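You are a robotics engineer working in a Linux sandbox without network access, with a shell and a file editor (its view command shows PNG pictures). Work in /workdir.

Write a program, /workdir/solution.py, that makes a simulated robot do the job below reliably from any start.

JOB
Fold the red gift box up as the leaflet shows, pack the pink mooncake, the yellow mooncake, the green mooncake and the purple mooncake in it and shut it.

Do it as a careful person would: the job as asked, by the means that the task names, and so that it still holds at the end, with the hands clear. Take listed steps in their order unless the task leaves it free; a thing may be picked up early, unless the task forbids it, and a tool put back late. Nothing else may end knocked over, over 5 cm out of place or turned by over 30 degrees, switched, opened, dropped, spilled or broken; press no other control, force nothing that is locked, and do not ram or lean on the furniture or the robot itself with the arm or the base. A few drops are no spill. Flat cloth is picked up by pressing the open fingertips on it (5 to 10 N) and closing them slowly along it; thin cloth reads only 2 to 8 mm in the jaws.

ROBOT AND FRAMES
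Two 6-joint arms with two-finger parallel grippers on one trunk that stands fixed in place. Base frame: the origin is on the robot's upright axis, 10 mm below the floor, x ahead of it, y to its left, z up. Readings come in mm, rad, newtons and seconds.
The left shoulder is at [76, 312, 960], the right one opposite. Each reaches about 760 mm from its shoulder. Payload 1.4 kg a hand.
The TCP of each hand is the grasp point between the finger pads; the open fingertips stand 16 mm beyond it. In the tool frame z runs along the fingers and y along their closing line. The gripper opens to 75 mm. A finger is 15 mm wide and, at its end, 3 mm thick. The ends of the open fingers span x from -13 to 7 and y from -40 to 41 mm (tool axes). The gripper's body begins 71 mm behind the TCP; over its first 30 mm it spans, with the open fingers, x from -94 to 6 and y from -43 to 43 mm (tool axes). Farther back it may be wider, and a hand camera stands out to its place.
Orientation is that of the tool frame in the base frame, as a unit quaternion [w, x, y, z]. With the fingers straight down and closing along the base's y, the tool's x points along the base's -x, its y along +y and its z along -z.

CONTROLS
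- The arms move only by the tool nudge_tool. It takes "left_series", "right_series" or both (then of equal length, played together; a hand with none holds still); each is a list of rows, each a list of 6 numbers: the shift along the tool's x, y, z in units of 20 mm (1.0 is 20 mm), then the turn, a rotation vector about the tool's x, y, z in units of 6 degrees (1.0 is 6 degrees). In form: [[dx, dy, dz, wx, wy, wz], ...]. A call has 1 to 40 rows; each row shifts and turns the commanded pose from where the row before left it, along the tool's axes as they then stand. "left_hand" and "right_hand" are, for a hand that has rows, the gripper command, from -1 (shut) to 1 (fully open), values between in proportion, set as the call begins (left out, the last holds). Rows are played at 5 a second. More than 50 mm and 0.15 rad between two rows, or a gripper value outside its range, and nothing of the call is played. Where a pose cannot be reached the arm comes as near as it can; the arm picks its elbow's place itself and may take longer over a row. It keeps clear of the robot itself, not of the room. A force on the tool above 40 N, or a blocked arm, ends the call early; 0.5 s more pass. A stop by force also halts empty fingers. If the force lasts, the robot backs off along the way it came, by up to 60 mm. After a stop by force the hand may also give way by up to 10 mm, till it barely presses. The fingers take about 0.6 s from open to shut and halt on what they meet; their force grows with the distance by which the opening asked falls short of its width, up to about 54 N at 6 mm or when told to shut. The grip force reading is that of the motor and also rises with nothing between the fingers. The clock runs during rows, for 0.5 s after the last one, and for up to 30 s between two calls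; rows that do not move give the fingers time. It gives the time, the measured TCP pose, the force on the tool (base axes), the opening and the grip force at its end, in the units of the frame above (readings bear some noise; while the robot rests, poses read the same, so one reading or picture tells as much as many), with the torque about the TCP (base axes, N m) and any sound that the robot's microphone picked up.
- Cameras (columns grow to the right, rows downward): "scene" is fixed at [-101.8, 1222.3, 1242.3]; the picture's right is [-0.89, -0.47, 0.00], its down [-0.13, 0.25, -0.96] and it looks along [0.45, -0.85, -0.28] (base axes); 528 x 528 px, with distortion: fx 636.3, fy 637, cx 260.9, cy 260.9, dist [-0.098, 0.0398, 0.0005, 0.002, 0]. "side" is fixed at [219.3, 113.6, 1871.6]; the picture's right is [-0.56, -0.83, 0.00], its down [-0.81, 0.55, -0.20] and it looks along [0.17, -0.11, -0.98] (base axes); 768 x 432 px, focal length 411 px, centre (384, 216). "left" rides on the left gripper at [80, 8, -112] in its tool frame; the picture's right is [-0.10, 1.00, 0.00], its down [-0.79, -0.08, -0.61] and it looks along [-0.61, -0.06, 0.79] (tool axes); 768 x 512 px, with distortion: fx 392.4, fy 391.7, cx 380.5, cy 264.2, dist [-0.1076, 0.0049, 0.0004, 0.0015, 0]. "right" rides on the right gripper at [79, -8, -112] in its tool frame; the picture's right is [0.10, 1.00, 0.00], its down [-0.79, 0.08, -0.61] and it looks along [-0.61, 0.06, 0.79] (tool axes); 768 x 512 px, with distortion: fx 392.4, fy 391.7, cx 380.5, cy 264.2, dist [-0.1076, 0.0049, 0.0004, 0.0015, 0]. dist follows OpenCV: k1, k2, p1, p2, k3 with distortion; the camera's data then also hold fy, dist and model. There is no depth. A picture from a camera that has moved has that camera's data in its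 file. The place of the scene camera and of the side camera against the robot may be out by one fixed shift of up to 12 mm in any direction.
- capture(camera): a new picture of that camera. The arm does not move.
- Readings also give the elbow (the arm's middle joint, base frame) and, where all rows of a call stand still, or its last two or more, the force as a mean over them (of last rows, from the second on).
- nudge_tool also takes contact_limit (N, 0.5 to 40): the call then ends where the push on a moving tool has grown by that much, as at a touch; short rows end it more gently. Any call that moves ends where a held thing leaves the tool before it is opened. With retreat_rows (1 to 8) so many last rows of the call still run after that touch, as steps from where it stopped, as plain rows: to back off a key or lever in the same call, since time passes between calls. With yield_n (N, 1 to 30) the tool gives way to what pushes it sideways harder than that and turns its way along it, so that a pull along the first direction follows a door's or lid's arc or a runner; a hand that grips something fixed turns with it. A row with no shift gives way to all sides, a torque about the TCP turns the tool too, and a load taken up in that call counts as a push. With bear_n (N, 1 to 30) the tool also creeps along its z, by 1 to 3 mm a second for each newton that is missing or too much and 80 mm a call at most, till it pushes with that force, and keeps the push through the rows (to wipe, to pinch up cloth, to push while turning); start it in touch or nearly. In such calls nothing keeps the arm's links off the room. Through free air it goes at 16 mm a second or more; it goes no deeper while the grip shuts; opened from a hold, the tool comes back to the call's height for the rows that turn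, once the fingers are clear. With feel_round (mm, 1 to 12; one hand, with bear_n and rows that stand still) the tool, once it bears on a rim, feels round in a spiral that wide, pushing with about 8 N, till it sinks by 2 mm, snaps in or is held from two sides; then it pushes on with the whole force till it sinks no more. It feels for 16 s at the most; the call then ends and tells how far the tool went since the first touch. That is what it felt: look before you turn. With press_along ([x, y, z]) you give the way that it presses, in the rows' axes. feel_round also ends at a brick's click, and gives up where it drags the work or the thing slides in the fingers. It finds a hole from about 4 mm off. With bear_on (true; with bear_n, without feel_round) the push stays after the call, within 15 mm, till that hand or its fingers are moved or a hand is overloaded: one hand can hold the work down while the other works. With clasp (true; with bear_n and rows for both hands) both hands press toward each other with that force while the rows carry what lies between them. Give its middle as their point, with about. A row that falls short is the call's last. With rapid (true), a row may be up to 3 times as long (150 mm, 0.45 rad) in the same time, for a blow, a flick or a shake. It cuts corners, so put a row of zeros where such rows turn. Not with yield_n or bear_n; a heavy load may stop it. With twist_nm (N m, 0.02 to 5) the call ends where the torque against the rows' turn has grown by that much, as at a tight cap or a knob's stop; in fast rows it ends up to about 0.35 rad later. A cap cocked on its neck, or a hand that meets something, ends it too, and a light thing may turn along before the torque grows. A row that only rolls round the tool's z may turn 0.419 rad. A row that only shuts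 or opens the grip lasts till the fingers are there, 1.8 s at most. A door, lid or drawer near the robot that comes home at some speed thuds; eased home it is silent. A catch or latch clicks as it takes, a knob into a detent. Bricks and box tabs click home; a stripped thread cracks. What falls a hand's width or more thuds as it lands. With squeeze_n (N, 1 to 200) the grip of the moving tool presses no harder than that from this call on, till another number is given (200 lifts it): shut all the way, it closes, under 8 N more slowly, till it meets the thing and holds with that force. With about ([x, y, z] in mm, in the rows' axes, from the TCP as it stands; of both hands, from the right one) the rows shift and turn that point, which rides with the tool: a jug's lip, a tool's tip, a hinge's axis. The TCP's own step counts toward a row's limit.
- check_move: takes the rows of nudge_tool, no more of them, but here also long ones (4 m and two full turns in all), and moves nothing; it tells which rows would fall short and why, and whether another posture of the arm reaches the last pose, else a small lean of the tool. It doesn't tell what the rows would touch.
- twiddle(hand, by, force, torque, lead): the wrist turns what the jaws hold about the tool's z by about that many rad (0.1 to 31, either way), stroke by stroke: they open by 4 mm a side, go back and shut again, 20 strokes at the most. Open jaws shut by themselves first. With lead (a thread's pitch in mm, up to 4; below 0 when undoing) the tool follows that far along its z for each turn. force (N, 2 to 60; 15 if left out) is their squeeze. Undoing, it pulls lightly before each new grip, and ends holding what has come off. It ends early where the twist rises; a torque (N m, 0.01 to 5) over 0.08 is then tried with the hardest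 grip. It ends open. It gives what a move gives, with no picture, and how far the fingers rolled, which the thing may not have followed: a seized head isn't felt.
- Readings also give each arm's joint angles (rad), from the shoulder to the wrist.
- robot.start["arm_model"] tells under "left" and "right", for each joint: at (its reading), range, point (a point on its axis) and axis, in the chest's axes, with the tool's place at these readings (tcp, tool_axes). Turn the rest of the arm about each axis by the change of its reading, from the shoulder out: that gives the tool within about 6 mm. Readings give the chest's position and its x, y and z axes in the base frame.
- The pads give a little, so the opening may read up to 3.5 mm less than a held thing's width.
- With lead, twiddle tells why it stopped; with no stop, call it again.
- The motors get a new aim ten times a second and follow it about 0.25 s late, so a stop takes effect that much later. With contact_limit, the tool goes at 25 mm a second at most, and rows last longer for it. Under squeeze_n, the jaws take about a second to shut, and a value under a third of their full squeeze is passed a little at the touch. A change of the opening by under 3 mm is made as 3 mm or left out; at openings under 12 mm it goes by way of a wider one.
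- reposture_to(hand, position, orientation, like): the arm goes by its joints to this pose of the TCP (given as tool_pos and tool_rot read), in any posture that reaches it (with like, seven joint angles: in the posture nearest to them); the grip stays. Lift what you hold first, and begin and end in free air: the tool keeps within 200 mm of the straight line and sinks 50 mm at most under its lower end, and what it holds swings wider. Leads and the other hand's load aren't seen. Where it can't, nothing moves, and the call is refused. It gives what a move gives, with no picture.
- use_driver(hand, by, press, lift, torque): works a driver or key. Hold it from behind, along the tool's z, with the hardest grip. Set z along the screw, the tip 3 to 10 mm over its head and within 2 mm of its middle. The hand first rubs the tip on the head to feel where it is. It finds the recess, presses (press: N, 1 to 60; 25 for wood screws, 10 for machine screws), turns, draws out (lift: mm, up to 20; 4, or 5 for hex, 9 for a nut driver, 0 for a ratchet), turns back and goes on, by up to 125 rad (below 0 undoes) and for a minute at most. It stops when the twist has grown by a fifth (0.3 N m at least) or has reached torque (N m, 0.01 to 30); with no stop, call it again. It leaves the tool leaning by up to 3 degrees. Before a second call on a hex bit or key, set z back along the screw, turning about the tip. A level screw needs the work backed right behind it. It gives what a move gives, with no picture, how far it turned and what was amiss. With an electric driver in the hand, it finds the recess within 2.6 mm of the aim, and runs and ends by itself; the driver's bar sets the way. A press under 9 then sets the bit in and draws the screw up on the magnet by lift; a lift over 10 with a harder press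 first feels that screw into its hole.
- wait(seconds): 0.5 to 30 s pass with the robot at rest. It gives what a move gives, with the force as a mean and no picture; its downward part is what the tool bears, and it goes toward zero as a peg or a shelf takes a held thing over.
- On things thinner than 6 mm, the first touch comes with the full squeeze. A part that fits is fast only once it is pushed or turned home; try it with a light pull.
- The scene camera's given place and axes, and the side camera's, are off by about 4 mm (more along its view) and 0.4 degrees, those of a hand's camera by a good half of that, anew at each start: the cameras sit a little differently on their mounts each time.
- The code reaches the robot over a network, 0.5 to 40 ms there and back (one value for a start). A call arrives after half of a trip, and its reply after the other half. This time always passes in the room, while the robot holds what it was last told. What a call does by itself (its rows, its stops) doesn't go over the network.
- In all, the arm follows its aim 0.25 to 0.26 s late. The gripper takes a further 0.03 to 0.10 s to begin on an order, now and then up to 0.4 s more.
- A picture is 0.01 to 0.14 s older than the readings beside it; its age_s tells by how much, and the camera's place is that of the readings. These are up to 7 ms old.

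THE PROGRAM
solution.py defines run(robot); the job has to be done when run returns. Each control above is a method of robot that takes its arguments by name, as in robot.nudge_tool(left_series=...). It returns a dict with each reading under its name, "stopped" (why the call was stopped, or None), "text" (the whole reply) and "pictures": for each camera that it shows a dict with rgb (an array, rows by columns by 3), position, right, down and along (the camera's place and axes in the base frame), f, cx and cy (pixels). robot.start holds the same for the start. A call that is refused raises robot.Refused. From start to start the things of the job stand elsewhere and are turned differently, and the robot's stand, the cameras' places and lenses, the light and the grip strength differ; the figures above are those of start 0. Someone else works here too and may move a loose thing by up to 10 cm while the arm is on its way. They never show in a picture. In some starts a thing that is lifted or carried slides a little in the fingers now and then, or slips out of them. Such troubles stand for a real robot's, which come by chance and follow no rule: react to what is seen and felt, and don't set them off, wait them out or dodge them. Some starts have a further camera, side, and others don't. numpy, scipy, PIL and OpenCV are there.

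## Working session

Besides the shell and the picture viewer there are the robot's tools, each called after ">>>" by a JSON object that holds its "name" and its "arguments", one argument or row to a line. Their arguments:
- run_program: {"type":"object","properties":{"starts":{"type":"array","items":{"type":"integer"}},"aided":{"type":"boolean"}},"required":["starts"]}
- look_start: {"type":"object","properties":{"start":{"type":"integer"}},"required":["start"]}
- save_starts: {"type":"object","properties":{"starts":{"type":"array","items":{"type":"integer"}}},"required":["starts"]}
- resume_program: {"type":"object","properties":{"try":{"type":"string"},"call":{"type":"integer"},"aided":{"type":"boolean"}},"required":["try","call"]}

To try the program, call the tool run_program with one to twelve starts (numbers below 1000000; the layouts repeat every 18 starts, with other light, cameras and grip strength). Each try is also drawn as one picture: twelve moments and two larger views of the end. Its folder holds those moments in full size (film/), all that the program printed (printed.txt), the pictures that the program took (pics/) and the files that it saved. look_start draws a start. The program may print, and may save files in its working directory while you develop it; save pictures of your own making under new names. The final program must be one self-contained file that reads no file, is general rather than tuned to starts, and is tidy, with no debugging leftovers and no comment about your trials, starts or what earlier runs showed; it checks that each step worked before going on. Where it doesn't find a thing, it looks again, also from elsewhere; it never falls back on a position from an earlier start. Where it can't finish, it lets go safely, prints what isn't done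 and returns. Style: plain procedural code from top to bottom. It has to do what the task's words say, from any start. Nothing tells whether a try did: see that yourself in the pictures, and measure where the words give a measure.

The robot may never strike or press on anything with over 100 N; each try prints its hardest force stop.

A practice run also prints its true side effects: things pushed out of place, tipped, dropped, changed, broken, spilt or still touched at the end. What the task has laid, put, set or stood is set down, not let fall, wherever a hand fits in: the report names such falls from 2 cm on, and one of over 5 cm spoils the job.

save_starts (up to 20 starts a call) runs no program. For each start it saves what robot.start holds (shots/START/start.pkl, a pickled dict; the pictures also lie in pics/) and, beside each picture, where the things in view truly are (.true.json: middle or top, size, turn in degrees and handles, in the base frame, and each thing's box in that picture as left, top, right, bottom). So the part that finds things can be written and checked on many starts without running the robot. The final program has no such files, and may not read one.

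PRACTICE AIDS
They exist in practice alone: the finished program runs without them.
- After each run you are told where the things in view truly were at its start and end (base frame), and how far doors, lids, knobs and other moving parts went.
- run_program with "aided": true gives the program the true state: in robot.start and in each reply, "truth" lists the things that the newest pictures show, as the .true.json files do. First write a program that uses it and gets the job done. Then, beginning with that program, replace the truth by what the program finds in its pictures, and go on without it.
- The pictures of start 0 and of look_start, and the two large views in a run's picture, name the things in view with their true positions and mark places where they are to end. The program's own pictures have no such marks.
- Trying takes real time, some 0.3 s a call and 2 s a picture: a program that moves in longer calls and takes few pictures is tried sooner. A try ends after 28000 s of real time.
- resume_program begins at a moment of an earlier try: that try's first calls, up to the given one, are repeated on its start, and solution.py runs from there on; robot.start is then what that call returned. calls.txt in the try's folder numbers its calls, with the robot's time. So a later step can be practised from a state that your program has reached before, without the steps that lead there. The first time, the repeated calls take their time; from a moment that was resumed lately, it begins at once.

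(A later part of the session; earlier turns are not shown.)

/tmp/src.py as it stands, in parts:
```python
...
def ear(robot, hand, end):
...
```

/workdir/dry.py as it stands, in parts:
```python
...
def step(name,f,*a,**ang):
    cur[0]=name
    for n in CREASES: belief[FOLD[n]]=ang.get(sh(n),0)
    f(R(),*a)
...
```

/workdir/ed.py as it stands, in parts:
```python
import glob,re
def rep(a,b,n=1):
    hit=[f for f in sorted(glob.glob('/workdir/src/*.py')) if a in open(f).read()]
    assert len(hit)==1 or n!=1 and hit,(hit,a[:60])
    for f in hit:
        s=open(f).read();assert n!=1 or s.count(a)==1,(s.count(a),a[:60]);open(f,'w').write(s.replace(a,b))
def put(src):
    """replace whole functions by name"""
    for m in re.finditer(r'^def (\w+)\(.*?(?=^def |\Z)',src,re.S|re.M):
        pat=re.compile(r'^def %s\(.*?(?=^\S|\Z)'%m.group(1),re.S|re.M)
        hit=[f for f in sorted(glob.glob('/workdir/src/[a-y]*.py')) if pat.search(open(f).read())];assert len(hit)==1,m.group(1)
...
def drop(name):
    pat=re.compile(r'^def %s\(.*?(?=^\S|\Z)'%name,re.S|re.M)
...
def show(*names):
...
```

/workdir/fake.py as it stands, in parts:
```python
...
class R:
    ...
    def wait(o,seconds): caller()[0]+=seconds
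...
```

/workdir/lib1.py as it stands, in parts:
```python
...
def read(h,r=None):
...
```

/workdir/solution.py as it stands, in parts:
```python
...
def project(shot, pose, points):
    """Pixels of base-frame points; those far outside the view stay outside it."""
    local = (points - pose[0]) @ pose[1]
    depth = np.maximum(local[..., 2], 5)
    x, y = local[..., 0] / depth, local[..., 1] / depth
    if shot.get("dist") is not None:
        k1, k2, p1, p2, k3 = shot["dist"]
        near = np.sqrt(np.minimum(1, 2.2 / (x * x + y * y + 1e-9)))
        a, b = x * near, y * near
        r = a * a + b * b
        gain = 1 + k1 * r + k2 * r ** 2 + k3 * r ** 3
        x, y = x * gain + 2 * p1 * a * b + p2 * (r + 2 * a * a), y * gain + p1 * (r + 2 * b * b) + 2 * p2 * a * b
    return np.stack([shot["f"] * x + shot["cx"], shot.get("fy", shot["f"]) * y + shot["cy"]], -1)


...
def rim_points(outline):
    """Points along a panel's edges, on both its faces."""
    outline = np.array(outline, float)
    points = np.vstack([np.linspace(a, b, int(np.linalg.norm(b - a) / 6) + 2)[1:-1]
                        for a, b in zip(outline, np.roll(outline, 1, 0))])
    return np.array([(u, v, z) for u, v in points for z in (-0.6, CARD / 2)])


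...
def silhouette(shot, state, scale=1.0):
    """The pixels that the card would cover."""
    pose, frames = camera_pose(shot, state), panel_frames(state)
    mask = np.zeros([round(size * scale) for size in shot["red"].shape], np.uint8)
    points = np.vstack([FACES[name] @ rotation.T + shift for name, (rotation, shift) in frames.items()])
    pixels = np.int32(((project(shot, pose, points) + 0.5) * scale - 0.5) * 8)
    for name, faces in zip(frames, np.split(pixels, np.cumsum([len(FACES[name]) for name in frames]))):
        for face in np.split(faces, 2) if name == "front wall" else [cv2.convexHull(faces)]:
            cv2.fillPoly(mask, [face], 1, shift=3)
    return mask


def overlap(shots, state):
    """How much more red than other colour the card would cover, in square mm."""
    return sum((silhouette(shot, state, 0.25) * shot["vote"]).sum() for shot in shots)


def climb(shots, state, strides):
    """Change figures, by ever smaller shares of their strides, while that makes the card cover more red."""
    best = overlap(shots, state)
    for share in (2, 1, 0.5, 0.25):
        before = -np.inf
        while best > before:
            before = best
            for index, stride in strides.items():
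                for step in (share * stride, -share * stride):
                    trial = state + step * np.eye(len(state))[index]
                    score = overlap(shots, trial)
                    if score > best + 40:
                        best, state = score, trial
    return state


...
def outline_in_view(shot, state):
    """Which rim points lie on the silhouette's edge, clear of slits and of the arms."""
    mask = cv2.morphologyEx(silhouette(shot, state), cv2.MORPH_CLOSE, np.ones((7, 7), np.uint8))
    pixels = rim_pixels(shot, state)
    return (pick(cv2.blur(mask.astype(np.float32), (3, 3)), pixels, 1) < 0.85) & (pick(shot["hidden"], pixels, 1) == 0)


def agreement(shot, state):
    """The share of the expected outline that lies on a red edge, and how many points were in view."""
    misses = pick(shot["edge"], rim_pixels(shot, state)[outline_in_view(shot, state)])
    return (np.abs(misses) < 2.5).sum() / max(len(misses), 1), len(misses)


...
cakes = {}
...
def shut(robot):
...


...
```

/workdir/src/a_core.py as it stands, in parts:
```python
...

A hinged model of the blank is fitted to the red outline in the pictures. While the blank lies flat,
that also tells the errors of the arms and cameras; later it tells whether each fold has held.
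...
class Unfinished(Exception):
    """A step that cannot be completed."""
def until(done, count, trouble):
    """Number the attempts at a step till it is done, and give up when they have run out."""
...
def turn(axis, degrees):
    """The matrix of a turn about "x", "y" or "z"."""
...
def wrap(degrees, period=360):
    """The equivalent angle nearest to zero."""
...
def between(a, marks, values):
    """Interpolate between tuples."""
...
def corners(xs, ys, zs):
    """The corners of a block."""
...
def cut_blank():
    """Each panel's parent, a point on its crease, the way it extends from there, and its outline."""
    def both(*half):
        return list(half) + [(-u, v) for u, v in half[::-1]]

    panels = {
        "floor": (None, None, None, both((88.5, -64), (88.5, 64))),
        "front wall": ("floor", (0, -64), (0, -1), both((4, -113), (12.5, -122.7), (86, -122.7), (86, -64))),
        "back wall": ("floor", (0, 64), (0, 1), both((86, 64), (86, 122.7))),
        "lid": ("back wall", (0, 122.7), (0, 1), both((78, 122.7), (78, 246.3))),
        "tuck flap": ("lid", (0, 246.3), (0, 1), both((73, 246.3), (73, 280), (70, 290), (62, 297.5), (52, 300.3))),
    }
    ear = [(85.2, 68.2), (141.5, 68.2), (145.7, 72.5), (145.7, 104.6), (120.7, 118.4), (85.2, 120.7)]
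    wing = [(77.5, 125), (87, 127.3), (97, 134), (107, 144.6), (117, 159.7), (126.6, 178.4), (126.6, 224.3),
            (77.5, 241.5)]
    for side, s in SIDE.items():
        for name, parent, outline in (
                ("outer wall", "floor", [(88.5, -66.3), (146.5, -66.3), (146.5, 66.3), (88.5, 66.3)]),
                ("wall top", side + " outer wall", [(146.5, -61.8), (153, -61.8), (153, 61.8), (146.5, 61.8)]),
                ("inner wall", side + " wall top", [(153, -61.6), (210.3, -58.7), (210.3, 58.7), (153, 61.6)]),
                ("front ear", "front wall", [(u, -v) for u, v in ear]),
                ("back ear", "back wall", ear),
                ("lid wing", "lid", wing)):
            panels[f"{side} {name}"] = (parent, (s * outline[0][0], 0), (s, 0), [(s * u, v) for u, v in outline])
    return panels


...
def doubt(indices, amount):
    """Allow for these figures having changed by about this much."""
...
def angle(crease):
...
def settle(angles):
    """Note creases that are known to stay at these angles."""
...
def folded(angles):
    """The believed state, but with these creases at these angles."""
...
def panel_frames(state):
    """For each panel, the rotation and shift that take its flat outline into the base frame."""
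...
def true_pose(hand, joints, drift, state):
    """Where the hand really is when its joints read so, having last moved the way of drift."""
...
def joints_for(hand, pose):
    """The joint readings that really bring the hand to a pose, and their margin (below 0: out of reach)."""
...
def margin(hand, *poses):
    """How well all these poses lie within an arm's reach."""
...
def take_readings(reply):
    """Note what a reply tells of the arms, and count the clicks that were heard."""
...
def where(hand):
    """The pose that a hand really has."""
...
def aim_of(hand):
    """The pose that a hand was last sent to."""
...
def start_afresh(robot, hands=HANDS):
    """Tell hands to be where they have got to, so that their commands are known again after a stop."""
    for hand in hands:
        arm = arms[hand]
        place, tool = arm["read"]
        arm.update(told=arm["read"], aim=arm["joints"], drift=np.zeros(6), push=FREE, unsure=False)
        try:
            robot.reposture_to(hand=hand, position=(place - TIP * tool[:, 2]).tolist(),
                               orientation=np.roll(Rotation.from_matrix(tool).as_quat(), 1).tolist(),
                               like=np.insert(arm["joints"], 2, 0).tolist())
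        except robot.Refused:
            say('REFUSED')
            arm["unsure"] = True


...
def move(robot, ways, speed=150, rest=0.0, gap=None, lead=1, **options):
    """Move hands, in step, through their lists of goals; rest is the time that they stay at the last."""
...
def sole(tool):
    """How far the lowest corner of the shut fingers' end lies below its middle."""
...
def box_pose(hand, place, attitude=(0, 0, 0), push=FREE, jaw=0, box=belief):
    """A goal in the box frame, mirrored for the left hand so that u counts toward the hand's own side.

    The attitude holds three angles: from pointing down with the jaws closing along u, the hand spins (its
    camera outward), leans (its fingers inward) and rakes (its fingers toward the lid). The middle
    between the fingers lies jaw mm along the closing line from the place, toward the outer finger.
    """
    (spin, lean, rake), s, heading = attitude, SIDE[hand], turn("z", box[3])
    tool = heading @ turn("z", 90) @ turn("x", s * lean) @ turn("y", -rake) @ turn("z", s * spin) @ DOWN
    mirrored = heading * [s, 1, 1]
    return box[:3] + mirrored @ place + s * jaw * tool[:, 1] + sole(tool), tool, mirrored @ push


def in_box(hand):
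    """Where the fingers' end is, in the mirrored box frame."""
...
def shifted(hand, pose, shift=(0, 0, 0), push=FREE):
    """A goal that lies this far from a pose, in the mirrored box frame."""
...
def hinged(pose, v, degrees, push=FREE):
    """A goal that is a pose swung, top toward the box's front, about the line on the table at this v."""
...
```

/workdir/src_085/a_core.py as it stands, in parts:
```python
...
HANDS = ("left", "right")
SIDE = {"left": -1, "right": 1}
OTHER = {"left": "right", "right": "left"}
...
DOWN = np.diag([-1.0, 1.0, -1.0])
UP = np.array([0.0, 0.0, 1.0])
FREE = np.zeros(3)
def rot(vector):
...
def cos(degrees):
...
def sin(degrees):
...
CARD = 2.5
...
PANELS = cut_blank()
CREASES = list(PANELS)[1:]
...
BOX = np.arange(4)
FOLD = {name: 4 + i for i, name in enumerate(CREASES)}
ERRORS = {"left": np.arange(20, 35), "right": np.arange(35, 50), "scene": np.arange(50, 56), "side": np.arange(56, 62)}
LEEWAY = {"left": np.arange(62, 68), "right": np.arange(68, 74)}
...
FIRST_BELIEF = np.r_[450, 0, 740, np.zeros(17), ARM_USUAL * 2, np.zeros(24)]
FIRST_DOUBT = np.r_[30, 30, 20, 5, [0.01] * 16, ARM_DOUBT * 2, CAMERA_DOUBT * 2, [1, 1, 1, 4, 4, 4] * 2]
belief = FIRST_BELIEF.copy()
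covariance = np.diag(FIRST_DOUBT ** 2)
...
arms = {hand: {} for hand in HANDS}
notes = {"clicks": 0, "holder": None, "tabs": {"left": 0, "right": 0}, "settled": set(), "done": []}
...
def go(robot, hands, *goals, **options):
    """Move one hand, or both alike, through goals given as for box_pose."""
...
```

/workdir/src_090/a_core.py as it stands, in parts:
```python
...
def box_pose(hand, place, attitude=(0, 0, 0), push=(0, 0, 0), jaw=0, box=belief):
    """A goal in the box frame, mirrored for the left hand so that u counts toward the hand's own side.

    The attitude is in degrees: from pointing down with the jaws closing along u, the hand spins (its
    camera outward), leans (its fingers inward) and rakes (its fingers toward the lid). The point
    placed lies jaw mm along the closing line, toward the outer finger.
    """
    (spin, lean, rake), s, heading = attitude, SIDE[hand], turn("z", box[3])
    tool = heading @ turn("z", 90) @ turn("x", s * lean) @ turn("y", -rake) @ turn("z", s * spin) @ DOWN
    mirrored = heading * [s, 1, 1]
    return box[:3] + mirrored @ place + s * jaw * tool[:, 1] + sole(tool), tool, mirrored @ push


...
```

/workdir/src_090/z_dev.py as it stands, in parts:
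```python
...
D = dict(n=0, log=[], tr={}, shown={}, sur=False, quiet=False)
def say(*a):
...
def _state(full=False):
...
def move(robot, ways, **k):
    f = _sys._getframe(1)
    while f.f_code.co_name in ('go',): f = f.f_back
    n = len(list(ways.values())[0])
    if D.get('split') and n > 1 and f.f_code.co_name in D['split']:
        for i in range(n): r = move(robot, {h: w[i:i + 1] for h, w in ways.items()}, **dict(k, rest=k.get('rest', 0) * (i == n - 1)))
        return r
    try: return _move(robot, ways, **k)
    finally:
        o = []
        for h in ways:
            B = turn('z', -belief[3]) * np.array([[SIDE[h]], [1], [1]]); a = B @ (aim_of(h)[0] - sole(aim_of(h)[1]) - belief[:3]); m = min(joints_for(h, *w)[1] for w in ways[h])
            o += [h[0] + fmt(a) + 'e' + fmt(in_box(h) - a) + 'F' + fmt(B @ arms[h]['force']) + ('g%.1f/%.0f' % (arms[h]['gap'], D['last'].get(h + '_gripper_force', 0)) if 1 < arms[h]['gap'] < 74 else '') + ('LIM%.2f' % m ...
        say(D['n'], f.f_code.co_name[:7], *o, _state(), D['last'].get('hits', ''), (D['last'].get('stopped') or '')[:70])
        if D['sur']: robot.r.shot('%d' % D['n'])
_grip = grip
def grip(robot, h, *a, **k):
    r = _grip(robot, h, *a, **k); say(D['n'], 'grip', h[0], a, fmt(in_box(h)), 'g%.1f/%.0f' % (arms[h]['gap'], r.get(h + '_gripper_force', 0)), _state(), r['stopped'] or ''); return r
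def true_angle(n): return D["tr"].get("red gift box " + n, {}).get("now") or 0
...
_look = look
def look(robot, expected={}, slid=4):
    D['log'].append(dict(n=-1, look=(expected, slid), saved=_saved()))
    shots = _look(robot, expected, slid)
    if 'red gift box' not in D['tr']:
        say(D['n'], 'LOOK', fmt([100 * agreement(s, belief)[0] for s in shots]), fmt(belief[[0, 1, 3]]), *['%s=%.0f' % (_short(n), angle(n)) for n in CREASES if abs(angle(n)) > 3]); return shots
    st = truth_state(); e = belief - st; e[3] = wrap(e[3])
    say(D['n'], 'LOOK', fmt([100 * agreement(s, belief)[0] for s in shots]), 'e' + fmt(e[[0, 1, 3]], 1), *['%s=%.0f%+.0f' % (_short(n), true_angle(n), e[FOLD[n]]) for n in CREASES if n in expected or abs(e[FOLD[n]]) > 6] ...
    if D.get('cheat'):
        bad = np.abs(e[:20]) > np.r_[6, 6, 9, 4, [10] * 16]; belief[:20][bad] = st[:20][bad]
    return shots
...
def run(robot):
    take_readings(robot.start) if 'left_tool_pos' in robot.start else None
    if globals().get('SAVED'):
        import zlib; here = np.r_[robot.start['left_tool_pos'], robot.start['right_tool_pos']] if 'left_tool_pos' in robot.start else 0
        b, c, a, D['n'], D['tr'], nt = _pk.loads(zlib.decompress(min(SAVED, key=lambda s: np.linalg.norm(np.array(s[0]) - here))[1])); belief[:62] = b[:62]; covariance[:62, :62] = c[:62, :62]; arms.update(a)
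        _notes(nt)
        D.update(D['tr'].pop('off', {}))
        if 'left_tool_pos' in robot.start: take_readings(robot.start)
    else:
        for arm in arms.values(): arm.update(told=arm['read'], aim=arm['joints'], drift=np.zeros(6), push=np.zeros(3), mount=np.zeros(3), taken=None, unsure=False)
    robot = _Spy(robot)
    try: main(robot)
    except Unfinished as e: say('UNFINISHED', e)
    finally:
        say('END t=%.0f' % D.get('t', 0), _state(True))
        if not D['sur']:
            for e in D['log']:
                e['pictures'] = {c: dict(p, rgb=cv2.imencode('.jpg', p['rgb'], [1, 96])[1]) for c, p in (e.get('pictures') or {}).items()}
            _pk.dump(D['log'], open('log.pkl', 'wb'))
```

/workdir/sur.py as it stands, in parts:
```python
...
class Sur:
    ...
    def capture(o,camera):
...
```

```bash
cd /workdir && python3 - <<'E'
from ed import *
rep('''and rakes (its fingers toward the lid). The middle
    between the fingers lies jaw mm along the closing line from the place, toward the outer finger.''','''and rakes (its fingers toward the lid). The point
    placed lies jaw mm along the closing line, toward the outer finger.''')
E
cat > src/b_see.py <<'E'
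# ---------------------------------------------------------------- seeing the card
# A shot is a picture together with what has been worked out from it.

FINGER_SECTIONS = [corners((x, 6), (0, y), (z,))
                   for x, y, z in ((-5, 3, 0), (-32, 8, -28), (-45, 12, -38), (-95, 24, -66))]
FINGER = [np.vstack(pair) for pair in zip(FINGER_SECTIONS, FINGER_SECTIONS[1:])]
HAND_BODY = [corners((-95, 6), (-62, 62), (-66, -105)), corners((-80, -8), (-36, 36), (-100, -270)),
             corners((68, 104), (-18, 18), (-124, -158)), corners((-10, 80), (-8, 8), (-135, -160))]
RIM_REACHES = (24, 16, 10, 6, 4, 3, 2, 2)  # pixels within which an edge counts, round by round of a fit


def hand_solids(hand):
    """Convex pieces that cover a hand and its arm as they now stand; its own camera sees the first seven."""
    place, tool = where(hand)
    fingers = [(piece + [0, arms[hand]["gap"] / 2, 0]) * [1, s, 1] for s in (-1, 1) for piece in FINGER]
    solids = [place + piece @ tool.T for piece in fingers + HAND_BODY]
    swing, shoulder = np.degrees(arms[hand]["joints"][:2])
    mount, wrist = np.array([60, -300 * SIDE[hand], 960]), place + tool @ [-44, 0, -182] + 70 * UP
    elbow = mount + turn("z", SIDE[hand] * swing) @ [20 + 264 * sin(shoulder), 0, 264 * cos(shoulder)]
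    cube = corners(*[(-45, 45)] * 3)
    return solids + [np.vstack([elbow + cube, end + cube]) for end in (mount, wrist)]


def stated_pose(shot):
    """The camera's place and axes as the picture gives them."""
    return np.array(shot["position"], float), np.array([shot["right"], shot["down"], shot["along"]]).T


def camera_pose(shot, state):
    """The camera's real place and axes."""
    camera, (position, axes) = shot["camera"], stated_pose(shot)
    error = state[ERRORS[camera]]
    if camera not in HANDS:
        return position + error[:3], rot(error[3:] / 1000) @ axes
    (read_place, read_tool), leeway = shot["read"], state[LEEWAY[camera]]
    place, tool = true_pose(camera, shot["joints"], shot["drift"], state)
    tool = tool @ rot(leeway[3:] / 1000)
    return (place + leeway[:3] + tool @ (read_tool.T @ (position - read_place) + arms[camera]["mount"]),
            tool @ rot(error[12:] / 1000) @ read_tool.T @ axes)


def project(shot, pose, points):
    """Pixels of base-frame points; those far outside the view stay outside it."""
    local = (points - pose[0]) @ pose[1]
    depth = np.maximum(local[..., 2], 5)
    x, y = local[..., 0] / depth, local[..., 1] / depth
    if shot.get("dist") is not None:
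        k1, k2, p1, p2, k3 = shot["dist"]
        near = np.sqrt(np.minimum(1, 2.2 / (x * x + y * y + 1e-9)))
        a, b = x * near, y * near
        r = a * a + b * b
        gain = 1 + k1 * r + k2 * r ** 2 + k3 * r ** 3
        x, y = x * gain + 2 * p1 * a * b + p2 * (r + 2 * a * a), y * gain + p1 * (r + 2 * b * b) + 2 * p2 * a * b
    return np.stack([shot["f"] * x + shot["cx"], shot.get("fy", shot["f"]) * y + shot["cy"]], -1)


def pick(image, pixels, outside=0):
    """An image's values at these columns and rows."""
    return map_coordinates(image, [pixels[..., 1], pixels[..., 0]], output=float, order=1, cval=outside)


def redness(rgb):
    smooth = cv2.GaussianBlur(rgb.astype(np.float32), (0, 0), 0.7)
    return (smooth[..., 0] - smooth[..., 1:].max(-1)) / (smooth[..., 0] + 25)


def hidden_by_arms(shot):
    """The pixels that the arms may cover."""
    pose, hidden = camera_pose(shot, belief), np.zeros(shot["rgb"].shape[:2], np.uint8)
    for hand in HANDS:
        for solid in hand_solids(hand)[:7 if hand == shot["camera"] else None]:
            if ((solid - pose[0]) @ pose[1][:, 2]).max() > 20:
                cv2.fillConvexPoly(hidden, cv2.convexHull(np.int32(project(shot, pose, solid))), 1)
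    return cv2.dilate(hidden, np.ones((21, 21) if shot["camera"] in HANDS else (9, 9), np.uint8))


def photograph(robot, camera):
    """A new shot: where it is red, how far each pixel is from a red edge, and what the arms hide."""
    shot = dict(robot.capture(camera=camera)["pictures"][camera], camera=camera)
    if camera in HANDS:
        shot.update({key: arms[camera][key] for key in ("read", "joints", "drift")})
    shot["hidden"] = hidden_by_arms(shot)
    shot["red"] = red = np.uint8(redness(shot["rgb"]) > 0.3)
    outside, inside = (cv2.distanceTransform(mask, cv2.DIST_L2, 5) for mask in (1 - red, red))
    shot["edge"] = cv2.GaussianBlur(np.clip(outside - inside + red - 0.5, -200, 200).astype(np.float32), (0, 0), 1)
    vote = cv2.resize((2.0 * red - 1) * (1 - shot["hidden"]), None, fx=0.25, fy=0.25, interpolation=cv2.INTER_AREA)
    shot["vote"] = vote * (4 * np.linalg.norm(camera_pose(shot, belief)[0] - belief[:3]) / shot["f"]) ** 2
    return shot


def rim_points(outline):
    """Points along a panel's edges, on both its faces."""
    outline = np.array(outline, float)
    points = np.vstack([np.linspace(a, b, int(np.linalg.norm(b - a) / 6) + 2)[1:-1]
                        for a, b in zip(outline, np.roll(outline, 1, 0))])
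    return np.array([(u, v, z) for u, v in points for z in (-0.6, CARD / 2)])


FACES = {name: np.array([(u, v, z) for z in (-0.6, CARD / 2) for u, v in panel[3]]) for name, panel in PANELS.items()}
RIMS = {name: rim_points(panel[3]) for name, panel in PANELS.items()}


def placed(points, state):
    """Each panel's points in the base frame."""
    return [points[name] @ rotation.T + shift for name, (rotation, shift) in panel_frames(state).items()]


def silhouette(shot, state, scale=1.0):
    """The pixels that the card would cover."""
    mask, panels = np.zeros([round(size * scale) for size in shot["red"].shape], np.uint8), placed(FACES, state)
    pixels = np.int32(((project(shot, camera_pose(shot, state), np.vstack(panels)) + 0.5) * scale - 0.5) * 8)
    for name, faces in zip(PANELS, np.split(pixels, np.cumsum([len(panel) for panel in panels]))):
        for face in np.split(faces, 2) if name == "front wall" else [cv2.convexHull(faces)]:
            cv2.fillPoly(mask, [face], 1, shift=3)
    return mask


def overlap(shots, state):
    """How much more red than other colour the card would cover, in square mm."""
    return sum((silhouette(shot, state, 0.25) * shot["vote"]).sum() for shot in shots)


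def climb(shots, state, strides):
    """Change figures, by ever smaller shares of their strides, while that makes the card cover more red."""
    best = overlap(shots, state)
    for share in (2, 1, 0.5, 0.25):
        before = -np.inf
        while best > before:
            before = best
            for (index, stride), way in product(strides.items(), (1, -1)):
                trial = state + way * share * stride * np.eye(len(state))[index]
                score = overlap(shots, trial)
                if score > best + 40:
                    best, state = score, trial
    return state


def best_climb(shots, guesses, strides):
    """The state that covers most red of those reached from these guesses."""
    return max((climb(shots, guess, strides) for guess in guesses), key=lambda state: overlap(shots, state))


def rim_pixels(shot, state):
    return project(shot, camera_pose(shot, state), np.vstack(placed(RIMS, state)))


def outline_in_view(shot, state):
    """Which rim points lie on the silhouette's edge, clear of slits and of the arms."""
    mask = cv2.morphologyEx(silhouette(shot, state), cv2.MORPH_CLOSE, np.ones((7, 7), np.uint8))
    pixels = rim_pixels(shot, state)
    return (pick(cv2.blur(mask.astype(np.float32), (3, 3)), pixels, 1) < 0.85) & (pick(shot["hidden"], pixels, 1) == 0)


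def agreement(shot, state):
    """The share of the expected outline that lies on a red edge, and how many points were in view."""
    misses = pick(shot["edge"], rim_pixels(shot, state)[outline_in_view(shot, state)])
    return (np.abs(misses) < 2.5).sum() / max(len(misses), 1), len(misses)


def edge_misses(shot, state, free, reach):
    """How far the outline's points lie from a red edge, their weights, and their rates by the free figures."""
    seen = outline_in_view(shot, state)
    pixels = rim_pixels(shot, state)[seen]
    misses = pick(shot["edge"], pixels)
    rises = [pick(shot["edge"], pixels + d, np.nan) - pick(shot["edge"], pixels - d, np.nan) for d in np.eye(2)]
    slope = np.nan_to_num(np.stack(rises, -1) / 2)
    weights = 0.15 / (1 + (misses / reach) ** 2) ** 2 * (pick(shot["hidden"], pixels - slope * misses[:, None], 1) == 0)
    rates = np.zeros((len(pixels), len(free)))
    for column, index in enumerate(free):
        if index < 20 or index in ERRORS[shot["camera"]] or index in LEEWAY.get(shot["camera"], ()):
            moved = rim_pixels(shot, state + 0.01 * np.eye(len(state))[index])[seen]
            rates[:, column] = ((moved - pixels) * slope).sum(1) * 100
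    return misses, weights, rates


def fit(shots, free, guess, reaches):
    """Adjust the free figures till the card's outline lies on the red edges; give the state and their covariance."""
    count, state = len(free), guess.copy()
    free = np.r_[free, LEEWAY["left"], LEEWAY["right"]]
    prior = np.linalg.inv(covariance[np.ix_(free, free)])
    for reach in reaches:
        normal, pull = prior.copy(), prior @ (belief - state)[free]
        for shot in shots:
            misses, weights, rates = edge_misses(shot, state, free, reach)
            normal += rates.T @ (rates * weights[:, None])
            pull -= rates.T @ (misses * weights)
        state[free] += np.linalg.solve(normal, pull)
    return state, np.linalg.inv(normal)[:count, :count]


def accept(free, state, spread):
    """Believe the outcome of a fit."""
    belief[free] = state[free]
    covariance[free, :] = covariance[:, free] = 0
    covariance[np.ix_(free, free)] = spread


def find_mount(shot):
    """How far a hand's camera sits from its stated place, from where it shows the open fingers' ends; or None."""
    (place, tool), pose, found = shot["read"], stated_pose(shot), []
    ends = np.array([place + tool @ [8.5, s * 38.5, -2.5] for s in (-1, 1)])
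    for s, pixel in zip((-1, 1), project(shot, pose, ends)):
        zoom = np.array([[3, 0, 3 * (40 - pixel[0])], [0, 3, 3 * (28 - pixel[1])]])
        patch = np.log(cv2.warpAffine(shot["rgb"].max(-1).astype(np.float32), zoom, (240, 222)) + 25)
        finger = np.zeros((90, 120), np.float32)
        shape = np.array([(-1.5, 0), (2, 0), (16, 22), (22, 40), (-5, 40), (-6, 22), (-5, 9)]) * [s, 1] + [20, 6]
        cv2.fillPoly(finger, [np.int32(shape * 3)], 1)
        finger = cv2.GaussianBlur(finger, (0, 0), 7.5) - cv2.GaussianBlur(finger, (0, 0), 2.1)
        best = cv2.minMaxLoc(cv2.matchTemplate(patch, finger - finger.mean(), cv2.TM_CCORR))[3]
        found.append(pixel + np.array(best) / 3 - [20, 22])
    result = least_squares(lambda shift: (project(shot, pose, ends - tool @ shift) - found).ravel(), np.zeros(3))
    return result.x if np.abs(result.fun).max() < 1.5 else None


E
cat > src/b_table.py <<'E'
# ---------------------------------------------------------------- seeing the table and what stands on it
# A map has a pixel for each cell of the plane of the table, with rows along x and columns along y.

CELL = 5
GRID = np.stack(np.meshgrid(np.arange(0, 1000, CELL), np.arange(-900, 900, CELL), indexing="ij"), -1).astype(float)
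CHEST = 165  # how far ahead the robot's body ends
LEAFLET_WIDTH = 420
CAKE = corners((-24, 24), (-24, 24), (0, 24))
CAKE_HUES = {"pink": (346, 22, 0.15), "yellow": (47, 18, 0.3),  # hue, its spread, least saturation
             "green": (115, 35, 0.16), "purple": (272, 32, 0.17)}


def cells(points):
    """Places on the table as pixels of a map."""
    return (points[..., 1::-1] - GRID[0, 0, ::-1]) / CELL


def lifted(places, height=0.0):
    """Points this high over places on the table."""
    return np.concatenate([places, np.full(places.shape[:-1] + (1,), belief[2] + height)], -1)


def widened(heights, length):
    """A map with everything on it grown by this length all round."""
    return cv2.dilate(heights, np.ones([2 * length // CELL + 1] * 2))


def mark(heights, points, height):
    """Draw a convex thing on a map."""
    cv2.fillConvexPoly(heights, cv2.convexHull(np.int32(cells(points).round())), height)


def footprint(state):
    """A map of how high the card stands over each place."""
    heights = np.zeros(GRID.shape[:2], np.float32)
    for face in sorted(placed(FACES, state), key=lambda face: face[:, 2].max()):
        mark(heights, face, face[:, 2].max() - state[2])
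    return heights


def colour_steps(shots):
    """A map of the changes of colour along x and y on which the shots agree at the table's height."""
    total, views = 0, 0
    for shot in shots:
        pixels = project(shot, camera_pose(shot, belief), lifted(GRID))
        seen = cv2.erode(np.float32(pick(shot["hidden"], pixels, 1) == 0), np.ones((7, 7)))[..., None]
        smooth = cv2.GaussianBlur(np.float32(shot["rgb"]), (0, 0), 1)
        plan = np.log(cv2.remap(smooth, np.float32(pixels), None, cv2.INTER_LINEAR) + 10)
        steps = np.dstack(np.gradient(cv2.GaussianBlur(plan - 0.7 * plan.mean(-1)[..., None], (0, 0), 1), axis=(0, 1)))
        total, views = total + seen * steps / np.maximum(np.linalg.norm(steps, axis=-1)[..., None], 0.02), views + seen
    return total / (views + 1) * (widened(footprint(belief), 20) == 0)[..., None]


def find_table(shots):
    """Note the table's near and side edges, and a map of the leaflet's height, from the lines that they make."""
    steps, middle = colour_steps(shots), (belief[:3] + turn("z", belief[3]) @ [0, 60, 0])[:2]
    local = GRID - [500, 0]
    depth, across = local[:, 0, 0], local[0, :, 1]

    def turned(yaw):
        points = middle + local @ turn("z", -yaw)[:2, :2]
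        x, y = (cv2.remap(part, np.float32(cells(points)), None, cv2.INTER_LINEAR) for part in np.split(steps, 2, -1))
        return points, cos(yaw) * x + sin(yaw) * y, cos(yaw) * y - sin(yaw) * x

    tables, leaflets = [], []
    for yaw in range(-55, 56):
        _, ahead, aside = turned(yaw)
        front = np.linalg.norm(ahead[:, abs(across) < 550].sum(1), axis=-1) * (depth < -40) * (depth > -400)
        sides = np.linalg.norm(aside[abs(depth - 100) < 300].sum(0), axis=-1)
        right, left = sides * (across < -250), sides * (across > 250)
        offsets = [depth[front.argmax()], across[right.argmax()], -across[left.argmax()]]
        tables.append((front.max() + right.max() + left.max(), yaw, offsets))
    _, table_yaw, offsets = max(tables)
    inward = np.array([[1, 0], [0, 1], [0, -1]]) @ turn("z", -table_yaw)[:2, :2]
    notes["edges"] = inward, inward @ middle + offsets
    for yaw in range(table_yaw - 24, table_yaw + 25, 2):
        points, ahead, _ = turned(yaw)
        line = np.linalg.norm(cv2.blur(ahead, (LEAFLET_WIDTH // CELL, 1)), axis=-1)
        line = line * (on_table(points) > 200) * (depth > 120)[:, None]
        leaflets.append((line.max(), yaw, points.reshape(-1, 2)[line.argmax()]))
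    _, yaw, foot = max(leaflets)
    behind, along = np.moveaxis((GRID - foot) @ turn("z", yaw)[:2, :2], -1, 0)
    covered = (behind > -15) & (abs(along) < LEAFLET_WIDTH / 2 + 10)
    notes["leaflet"] = np.float32(covered * np.clip(2 * behind + 30, 20, 320))


def on_table(points):
    """How far places lie inside the table's edges."""
    inward, offsets = notes["edges"]
    return (points[..., :2] @ inward.T - offsets).min(-1)


def cake_corners(cake):
    return CAKE @ turn("z", -cake[2]) + [cake[0], cake[1], belief[2]]


def table_colour(shot):
    places = GRID[(on_table(GRID) > 0) & (notes["leaflet"] == 0)][::7]
    pixels = project(shot, camera_pose(shot, belief), lifted(places))
    columns, rows = np.int32(pixels[pick(shot["hidden"] | shot["red"], pixels, 1) == 0]).T
    return np.median(shot["rgb"][rows, columns], axis=0) if len(rows) > 20 else np.array([160, 155, 140])


def colour_patches(shot, colour, bright=0.0):
    """The outlines of the patches of a mooncake's colour, or of their bright parts; the table is taken as grey."""
    balanced = cv2.GaussianBlur(np.float32(shot["rgb"] / table_colour(shot)), (0, 0), 0.8)
    hue, strength, value = cv2.split(cv2.cvtColor(balanced, cv2.COLOR_RGB2HSV))
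    wanted, spread, least = CAKE_HUES[colour]
    strength *= value / (value + 0.15)
    card = cv2.dilate(np.uint8((abs(wrap(hue - 3)) < 10) & (strength > 0.42)), np.ones((5, 5)))
    mask = np.uint8((abs(wrap(hue - wanted)) < spread) & (strength > least) & (card == 0))
    mask = cv2.morphologyEx(mask, cv2.MORPH_OPEN, np.ones((3, 3)))
    mask &= value >= bright * cv2.dilate(value * mask, np.ones((61, 61)))
    outlines = cv2.findContours(mask, cv2.RETR_EXTERNAL, cv2.CHAIN_APPROX_SIMPLE)[0]
    return [cv2.convexHull(outline)[:, 0] for outline in outlines if cv2.contourArea(outline) > 60]


def sightings(shot, colour):
    """Each place and turn at which a mooncake, or else its lit top, would look like a patch; with its blur in mm."""
    pose, found = camera_pose(shot, belief), []
    places = GRID[(on_table(GRID) > 0) & (notes["leaflet"] < 40) & (np.linalg.norm(GRID, axis=-1) < 900)]
    ways = np.array([cos(np.arange(0, 360, 15)), sin(np.arange(0, 360, 15))])

    def misses(cake, part, extent):
        apart = (project(shot, pose, cake_corners(cake)[part]) @ ways).max(0) - extent
        return apart - np.clip(apart.mean(), -1.5, 1.5)

    for bright, part in ((0, slice(None)), (0.7, slice(1, None, 2))):
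        pixels = project(shot, pose, lifted(places, CAKE[part, 2].mean()))
        for outline in colour_patches(shot, colour, bright):
            extent = (outline @ ways).max(0)
            size, middle = extent.mean(), (outline.min(0) + outline.max(0)) / 2
            place = places[np.linalg.norm(pixels - middle, axis=1).argmin()]
            if np.abs(misses([*place, 0], part, extent)).max() < 0.6 * size:
                fits = [least_squares(misses, [*place, yaw], args=(part, extent), max_nfev=15) for yaw in (10, 40, 70)]
                best = min(fits, key=lambda result: result.cost)
                if best.fun.std() < 0.4 + 0.035 * size and abs(best.fun.mean()) < 0.05 * size:
                    found.append((best.x, 28 / size * (1 + bright + best.fun.std())))
        if found:
            break
    return found


def spot_cake(shots, colour):
    """The place and turn of a mooncake on which most shots agree, from the sharpest of them; or None."""
    seen = [sighting for shot in shots for sighting in sightings(shot, colour)]
    if seen:
        groups = [[other for other in seen if np.linalg.norm((other[0] - cake)[:2]) < 35] for cake, _ in seen]
        group = max(groups, key=lambda group: sum(1 / blur for _, blur in group))
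        return min(group, key=lambda sighting: sighting[1])[0]


E
cat > src/c_look.py <<'E'
# ---------------------------------------------------------------- looking about

SLOTS = {"pink": (32, 31, 35), "yellow": (32, -24, 20),  # u and v in the box, and the tilt of the hand that lays it in
         "green": (-32, 31, 35), "purple": (-32, -24, 20)}
CLOSE_VIEWS = (((150, -20, 170), (0, 10, 10)), ((60, 0, 150), (50, 10, 10)), ((60, 80, 110), (10, 15, 25)),
               ((130, 40, 70), (-30, 45, 0)), ((170, 0, 60), (0, 5, 10)), ((40, -50, 80), (90, 25, 0)),
               ((50, 0, 70), (80, 10, 20)), ((60, 0, 60), (0, 20, 15)), ((180, 0, 70), (0, 62, 5)),
               ((245, 10, 185), (80, 45, 0)))


def park(robot, hands=HANDS):
    move(robot, {hand: [(np.array([230, -430 * SIDE[hand], 960]), DOWN, FREE)] for hand in hands}, speed=220)


def fixed_shots(robot):
    return [photograph(robot, camera) for camera in ("scene", "side") if camera in robot.start["pictures"]]


def look_around(robot, x, y, z, outward, tilt):
    """Shots from both hands, held alike over the table."""
    move(robot, {hand: [(np.array([x, -y * s, z]), turn("z", -outward * s) @ turn("y", -tilt) @ DOWN, FREE)]
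                 for hand, s in SIDE.items()}, speed=220, rest=0.4)
    return [photograph(robot, hand) for hand in HANDS]


def find_blank(shots):
    """Set the belief to where the flat blank shows; tell whether it was found."""
    guesses = []
    for heading in range(-180, 180, 30):
        states = [np.r_[x + 60 * sin(heading), y - 60 * cos(heading), belief[2], heading, belief[4:]]
                  for x in (350, 450, 550) for y in range(-400, 401, 100)]
        guesses.append(max(states, key=lambda state: overlap(shots, state)))
    belief[:] = best_climb(shots, guesses, dict(zip(PLACE, (20, 20, 6))))
    return overlap(shots, belief) > 60000


def learn_from(shot):
    """Refine the box's place and the errors of one camera and its arm."""
    free = np.concatenate([BOX, *ERRORS.values()])
    for reaches in (RIM_REACHES, (60, 50, 40, 30) + RIM_REACHES):
        state, spread = fit([shot], free, belief, reaches)
        share, count = agreement(shot, state)
        say('   learn', shot['camera'], '%.2f' % share, count, state[:4])
        if share > 0.8 and count > 80:
            accept(free, state, spread)
            return


def calibrate(robot, hand):
    """Learn an arm's errors from its camera's views of the flat blank; give the shots."""
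    middle, shots = np.r_[belief[:3] + turn("z", belief[3]) @ [0, 40, 0] - [40, 0, 0], -90], []
    for view in CLOSE_VIEWS:
        goal = box_pose(hand, *view, box=middle)
        if margin(hand, goal) > 0.03:
            move(robot, {hand: [goal]}, speed=220, rest=0.2, gap=0)
            shots.append(photograph(robot, hand))
            learn_from(shots[-1])
    park(robot, [hand])
    return shots


def survey(robot):
    """Find the blank and learn the errors of the arms and cameras from it; give the shots."""
    belief[:], covariance[:] = FIRST_BELIEF, np.diag(FIRST_DOUBT ** 2)
    shots = look_around(robot, 230, 430, 960, 0, 0) + fixed_shots(robot)
    shots += look_around(robot, 350, 260, 1010, 0, 30) + look_around(robot, 330, 200, 980, -35, 10)
    for hand in HANDS:
        found = [find_mount(shot) for shot in shots if shot["camera"] == hand]
        say('mount', found)
        arms[hand]["mount"] = np.median([shift for shift in found if shift is not None] or [np.zeros(3)], axis=0)
    park(robot)
    if not find_blank(shots):
        raise Unfinished("the flat box was not found")
    say('found', belief[:4], overlap(shots, belief))
    for shot in sorted(shots[::-1], key=lambda shot: shot["camera"] in HANDS):
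        learn_from(shot)
    return shots + calibrate(robot, "left") + calibrate(robot, "right")


def find_cake(robot, colour):
    """Look for a mooncake all over the table."""
    for view in ((350, 260, 1010, 0, 30), (300, 380, 980, 25, 10), (330, 200, 1040, -35, 10), (230, 430, 960, 0, 0)):
        cake = spot_cake(look_around(robot, *view) + fixed_shots(robot), colour)
        if cake is not None:
            cakes[colour] = cake
            return
    raise Unfinished(f"the {colour} mooncake was not found")


def find_things(robot):
    """Find the blank, the table's edges, the leaflet and the mooncakes."""
    shots = survey(robot)
    first = next(shot for shot in shots if shot["camera"] == "scene")
    if agreement(photograph(robot, "scene"), belief)[0] < agreement(first, belief)[0] - 0.2:
        say('   RESURVEY')
        shots = survey(robot)  # the blank was moved meanwhile
    find_table(shots)
    for colour in SLOTS:
        cakes[colour] = spot_cake(shots, colour)
        if cakes[colour] is None:
            find_cake(robot, colour)


def stand_by(robot, hands):
    """Take hands to either side of the box, where their cameras see it."""
    middle = np.r_[np.clip(belief[0], 340, 430), np.clip(belief[1], -130, 130), belief[2], -90]
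    move(robot, {hand: [box_pose(hand, *CLOSE_VIEWS[-1], box=middle)] for hand in hands},
         speed=200, rest=0.2, gap=0, squeeze_n=200)


def look(robot, expected=(), slid=4):
    """Bring the box's place and creases up to date, and give the shots.

    expected holds the angles that creases were just folded to, and slid how far the box may have moved.
    """
    hands = [hand for hand in HANDS if hand != notes["holder"]]
    stand_by(robot, hands)
    start_afresh(robot, [hand for hand in hands if arms[hand]["unsure"]])
    shots = [photograph(robot, hand) for hand in hands] + fixed_shots(robot)
    worked = {FOLD[name]: expected[name] for name in expected if name not in notes["settled"]}
    free, before = PLACE + [FOLD[name] for name in CREASES if name not in notes["settled"]], belief.copy()
    belief[list(worked)] = list(worked.values())
    doubt(PLACE, [slid, slid, slid / 2])
    doubt([FOLD[name] for name in ("front wall", "back wall", "lid")], 5)
    doubt([FOLD[name] for name in CREASES if 5 < abs(angle(name)) < 70], 4)
    doubt(list(worked), 15)
    guesses = [belief + (before - belief) * share for share in ((0, 0.5, 1) if worked else (0,))]
    rough = best_climb(shots, guesses, dict(zip(PLACE, (2 * slid, 2 * slid, slid / 2))) | dict.fromkeys(worked, 20))
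    plain, other = (fit(shots, free, guess, RIM_REACHES[2:]) for guess in (belief, rough))
    accept(free, *(other if overlap(shots, other[0]) > overlap(shots, plain[0]) + 400 else plain))
    return shots


def withdraw(robot):
    """Let go of the card with both hands, and take them up and away from it."""
    for hand in sorted(HANDS, key=lambda hand: hand == notes["holder"]):
        place, tool = where(hand)
        back, gap = -40 * tool[:, 2] * [place[0] > 380, 1, 1], min(arms[hand]["gap"] + 20, 75)
        move(robot, {hand: [(place + 2 * UP, tool, FREE)]}, gap=gap, squeeze_n=200, rest=0.4)
        move(robot, {hand: [(place + back + rise * UP, tool, FREE) for rise in (15, 60)]}, speed=80)
    notes["holder"] = None


def work(robot, action, hand, expected, slid=4):
    """Do a piece of folding with one hand, and look at what has come of it."""
    try:
        action(robot, hand)
    except Unfinished as trouble:
        print(f"Trouble: {trouble}")
        say('MISHAP', trouble)
        withdraw(robot)
        slid = 15
    look(robot, expected, slid)


E
```

```text
(no output)
```

```bash
cd /workdir && python3 - <<'E'
from ed import *
rep('''for hand, s in SIDE.items()}, speed=220, rest=0.4)''','''for hand, s in SIDE.items()}, speed=220, rest=0.4, gap=75)''')
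E
cat > src/d_cakes.py <<'E'
# ---------------------------------------------------------------- handling the mooncakes
# A grasp is a mooncake's x and y, and the yaw and tilt of the hand round it.

def points_in(solids):
    """Points spread through convex solids."""
    lines = [np.linspace(solid, point, 7).reshape(-1, 3) for solid in solids for point in solid]
    return np.unique(np.vstack(lines).round(), axis=0)


FINGER_POINTS = points_in(FINGER)
BODY_POINTS = points_in(HAND_BODY)
CAKE_SQUEEZE = 4


def obstacles(wanted, berth=15):
    """A map of the heights that a hand has to stay above on its way to a mooncake."""
    heights = np.zeros(GRID.shape[:2], np.float32)
    for colour in cakes.keys() - {wanted}:
        mark(heights, cake_corners(cakes[colour]), 26)
    berth += 3 * notes["scrapes"]  # round the robot's body and the arms' mounts
    heights[(GRID[..., 0] < CHEST + berth) & (abs(GRID[..., 1]) < 440 + berth)] = 885 + berth - belief[2]
    heights[np.hypot(GRID[..., 0] - 70, abs(GRID[..., 1]) - 300) < 75 + berth] = 999
    return widened(np.max([heights, footprint(belief), notes["leaflet"]], axis=0), 5)


def clearance(goal, gap, heights):
    """How far a hand at this goal stays above a map of heights."""
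    fingers = [(FINGER_POINTS + [0, gap / 2, 0]) * [1, s, 1] for s in (-1, 1)]
    points = goal[0] + np.vstack(fingers + [BODY_POINTS]) @ goal[1].T
    return (points[:, 2] - belief[2] - pick(heights, cells(points))).min()


def over(grasp, height=0, back=0):
    """A goal for a hand that holds a mooncake this high above the table, or is drawn back from there."""
    x, y, yaw, tilt = grasp
    tool = turn("z", yaw) @ turn("y", -tilt) @ DOWN
    return [x, y, belief[2]] + turn("z", yaw) @ [-tilt / 7, 0, 10 + height] - back * tool[:, 2], tool, FREE


def bearing_of(hand, place):
    """The direction from an arm's mount to a place."""
    return np.degrees(np.arctan2(place[1] + 300 * SIDE[hand], place[0] - 60))


def stretch_to(hand, places):
    """The distance from an arm's mount to places."""
    return np.hypot(places[..., 0] - 60, places[..., 1] + 300 * SIDE[hand])


def grasp_for(hand, cake, tilts, heights, slant=0):
    """The first grasp with which a hand gets round a mooncake, or None."""
    yaws = sorted(cake[2] + np.arange(0, 360, 90), key=lambda yaw: abs(wrap(yaw - bearing_of(hand, cake))))
    for tilt, yaw in product(tilts, yaws[:3]):
        grasp = (*cake[:2], yaw + slant, tilt)
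        if margin(hand, over(grasp)) > 0.02 and clearance(over(grasp), 70, heights) > 2:
            return grasp


def keep_track(shots):
    """Note the mooncakes that are plainly not where they were."""
    for colour in cakes:
        cake = spot_cake(shots, colour)
        if cake is not None and 35 < np.linalg.norm((cake - cakes[colour])[:2]) < 200:
            say('   TRACK', colour, cake - cakes[colour])
            cakes[colour] = cake


def has_cake(hand):
    return 43 < arms[hand]["gap"] < 53


def watch_cake(robot, hand, colour):
    """Follow a mooncake with a hand's camera till it lies still; tell whether it is in view."""
    for _ in range(8):
        before, cake = cakes[colour], spot_cake([photograph(robot, hand)], colour)
        say('   spot', colour, cake if cake is None else cake - cakes[colour])
        if cake is None:
            return False
        cakes[colour] = cake
        if np.linalg.norm((cake - before)[:2]) < 2:
            break
        robot.wait(seconds=0.5)
    return True


def take_cake(robot, hand, colour, grasp):
    """Take hold of a mooncake; tell whether that worked. If not, its place has been looked up again."""
    heights, believed = obstacles(colour), cakes[colour]
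    back = next((back for back in (50, 25) if clearance(over(grasp, 15, back + 10), 70, heights) > 2), 0)
    high, low = (over(grasp, rise + (30 if back else 45), back) for rise in (60, 0))
    move(robot, {hand: [high, low]}, gap=70, squeeze_n=200, speed=200, rest=0.2)
    if watch_cake(robot, hand, colour):
        shift = cakes[colour] - believed
        if np.linalg.norm(shift[:2]) > 15 or abs(wrap(shift[2], 90)) > 12:
            move(robot, {hand: [high]})
            return False
        grasp = (*cakes[colour][:2], grasp[2] + wrap(shift[2], 90), grasp[3])
        move(robot, {hand: [over(grasp, 28), over(grasp)]}, speed=50, rest=0.2)
        grip(robot, hand, 0, CAKE_SQUEEZE, 2.4)
        if has_cake(hand):
            arms[hand]["taken"] = colour, grasp
            return True
        grip(robot, hand, 75)
    move(robot, {hand: [over(grasp, 65), over(grasp, 140)]})
    find_cake(robot, colour)
    return False


def spare_place(hand, colour, tilt, allowed, heights):
    """A grasp that sets a mooncake down at an allowed place, if possible near, roomy and handy; or None."""
    places = GRID[::3, ::3][allowed[::3, ::3]]
    away = {name: np.linalg.norm(places - cake[:2], axis=1) for name, cake in cakes.items()}
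    crowding = sum(np.maximum(100 - away[name], 0) * (name != colour) for name in cakes)
    stretch = stretch_to(hand, places)
    order = np.argsort(away[colour] + 10 * crowding + 300 * (stretch > 495 + 2 * SLOTS[colour][2]))
    for place, swing in product(places[order][((crowding < 22) & (stretch < 640))[order]], (0, -45, 45)):
        grasp = grasp_for(hand, (*place, bearing_of(hand, place) + swing), [tilt], heights)
        if grasp:
            return grasp


def plan_move(colour, zone):
    """A hand, the colour and the grasps at both ends, for moving a mooncake well into a zone of the map; or None."""
    heights, hands = obstacles(colour), sorted(HANDS, key=lambda hand: stretch_to(hand, cakes[colour]))
    zone = zone & (on_table(GRID) > 30) & (widened(notes["leaflet"], 40) == 0)
    allowed = widened(np.uint8(~zone), 15) == 0
    for around in (obstacles(colour, berth) for berth in (15, 5, 0)):
        for hand, slant, tilt in product(hands, (0, -15, 15), (15, 25, 35, 42, 48, -10, -20)):
            grasp = grasp_for(hand, cakes[colour], [tilt], around, slant)
            place = grasp and spare_place(hand, colour, tilt, allowed, heights)
            if place:
                return hand, colour, grasp, place


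def set_down(robot, hand, colour, place, height=44):
    """Carry the held mooncake to a place on the table; tell whether it stayed in the fingers."""
    move(robot, {hand: [shifted(hand, aim_of(hand), height * UP), over(place, height), over(place, 18)]},
         speed=120, rest=0.2)
    if has_cake(hand):
        move(robot, {hand: [over(place, -1)]}, speed=35, rest=0.2)
        cakes[colour] = np.array(place[:3])
    arrived, arms[hand]["taken"] = has_cake(hand), None
    grip(robot, hand, 64)
    move(robot, {hand: [shifted(hand, aim_of(hand), rise * UP) for rise in (35, 120)]})
    return arrived


def move_cake(robot, hand, colour, grasp, place):
    """Try to move a mooncake to another place on the table."""
    if take_cake(robot, hand, colour, grasp) and not set_down(robot, hand, colour, place):
        find_cake(robot, colour)
    park(robot, [hand])


E
cat > src/e_place.py <<'E'
# ---------------------------------------------------------------- laying the blank ready

NEAR, FAR = 338, 395  # how far ahead the box lies for raising its first walls, and for the rest
OUTLINE = np.vstack([rim[::8, :2] for rim in RIMS.values()])


def distance_from(zone):
    """A map of how far each place is from a zone."""
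    return cv2.distanceTransform(np.uint8(~zone), cv2.DIST_L2, 5) * CELL


def room_for(place, heading):
    """The x, y and heading nearest to these at which the blank lies on the table, clear of leaflet and robot."""
    room = distance_from((notes["leaflet"] > 0) | (GRID[..., 0] <= CHEST - 35))
    places, axes = GRID[np.linalg.norm(GRID - place, axis=-1) < 250], turn("z", -heading)[:2, :2]
    crowding = np.maximum(10 - pick(room, cells(places[:, None] + OUTLINE @ axes)), 0).sum(1)
    overhang = np.maximum(-on_table(places[:, None] + FACES["floor"][:, :2] @ axes).min(1), 0)
    cost = np.linalg.norm((places - place) * [1.5, 1], axis=1) + 3 * crowding + 20 * overhang
    return np.r_[places[cost.argmin()], heading]


def work_place():
    """Where the first walls are raised: straight ahead if there is room, else aside and turned to the robot."""
    x, y, heading = room_for((NEAR, 0), -90)
    return x, y, heading + y / 24


def route():
    """The stages by which the blank is slid to where it is folded."""
    x, y, heading = work_place()
    swing, shift = wrap(heading - belief[3]), (x, y) - belief[:2]
    shares = np.linspace(0, 1, int(max(abs(swing) / 40, np.linalg.norm(shift) / 130)) + 2)[1:]
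    return [room_for(belief[:2] + shift * share, belief[3] + swing * share) for share in shares]


def out_of_the_way():
    """A map of the places where a mooncake is safe from the sliding blank and the folding hands."""
    stages, swept = np.array([belief[PLACE], *route()]), 0
    for stage in np.arange(0, len(stages) - 0.9, 0.25):
        x, y, heading = between(stage, range(len(stages)), stages)
        swept = swept + footprint(np.r_[x, y, belief[2], heading, belief[4:]])
    ahead, aside = GRID[..., 0] - FAR, GRID[..., 1] - stages[-1, 1]
    left, right = (np.interp(ahead, (-110, -80, 110, 140), (285, 350, 350, by_lid)) for by_lid in (235, 285))
    return (distance_from(swept > 0) > 40) & ((aside > left) | (aside < -right))


def next_move():
    """How to move a mooncake out of the way, or else to where the other hand can take it on; or None."""
    safe, bare = out_of_the_way(), widened(footprint(belief), 20) == 0
    shared = bare & (stretch_to("left", GRID) < 640) & (stretch_to("right", GRID) < 640)
    say('awkward', [colour for colour in cakes if pick(safe, cells(cakes[colour][None]))[0] < 0.5])
    for zone, colour in product((safe, safe | shared), sorted(cakes, key=lambda name: cakes[name][0])):
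        plan = pick(zone, cells(cakes[colour][None]))[0] < 0.5 and plan_move(colour, zone)
        if plan:
            return plan


def make_room(robot):
    """Move the mooncakes that are in the way."""
    for _ in range(12):
        plan = next_move()
        if plan is None:
            return
        move_cake(robot, *plan)


def too_far():
    """The mooncakes that lie beyond where a hand can grasp them."""
    return [colour for colour, cake in cakes.items()
            if min(stretch_to(hand, cake) for hand in HANDS) > 620 and not plan_move(colour, out_of_the_way())]


def sweep_nearer(robot, colour):
    """With the side of the outstretched fingers, push a far mooncake inward and toward the robot."""
    cake = cakes[colour]
    hand = "left" if cake[1] > 0 else "right"
    s, bearing, stretch = SIDE[hand], bearing_of(hand, cake), stretch_to(hand, cake)

    def beside(aside, height):
        swing = turn("z", bearing + np.degrees(s * aside / stretch))
        place = [60, -300 * s, belief[2]] + swing @ [min(stretch + 8 - aside / 3, 747), 0, height]
        return place, swing @ turn("y", -58) @ DOWN @ turn("z", 90 * s), FREE

    if min(clearance(beside(aside, 25), 0, notes["leaflet"]) for aside in (-55, 0, 50)) > 0:
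        move(robot, {hand: [beside(-55, 120), beside(-55, 45)]}, gap=0, rest=0.2)
        move(robot, {hand: [beside(-55, 17), beside(-25, 17), beside(50, 17), beside(42, 45)]}, speed=35)
        move(robot, {hand: [beside(40, 120)]})
        park(robot, [hand])
        find_cake(robot, colour)


def drag(robot, x, y, heading):
    """Slide the blank over the table under a fingertip of each hand."""
    swing, start, shift = wrap(heading - belief[3]), belief[:3].copy(), np.r_[x, y, belief[2]] - belief[:3]

    def spot(hand, share):
        return start + share * shift + turn("z", swing * (share - 0.5)) @ [0, -108 * SIDE[hand], 0]

    def way(hand, share, height=0.0, push=0.0):
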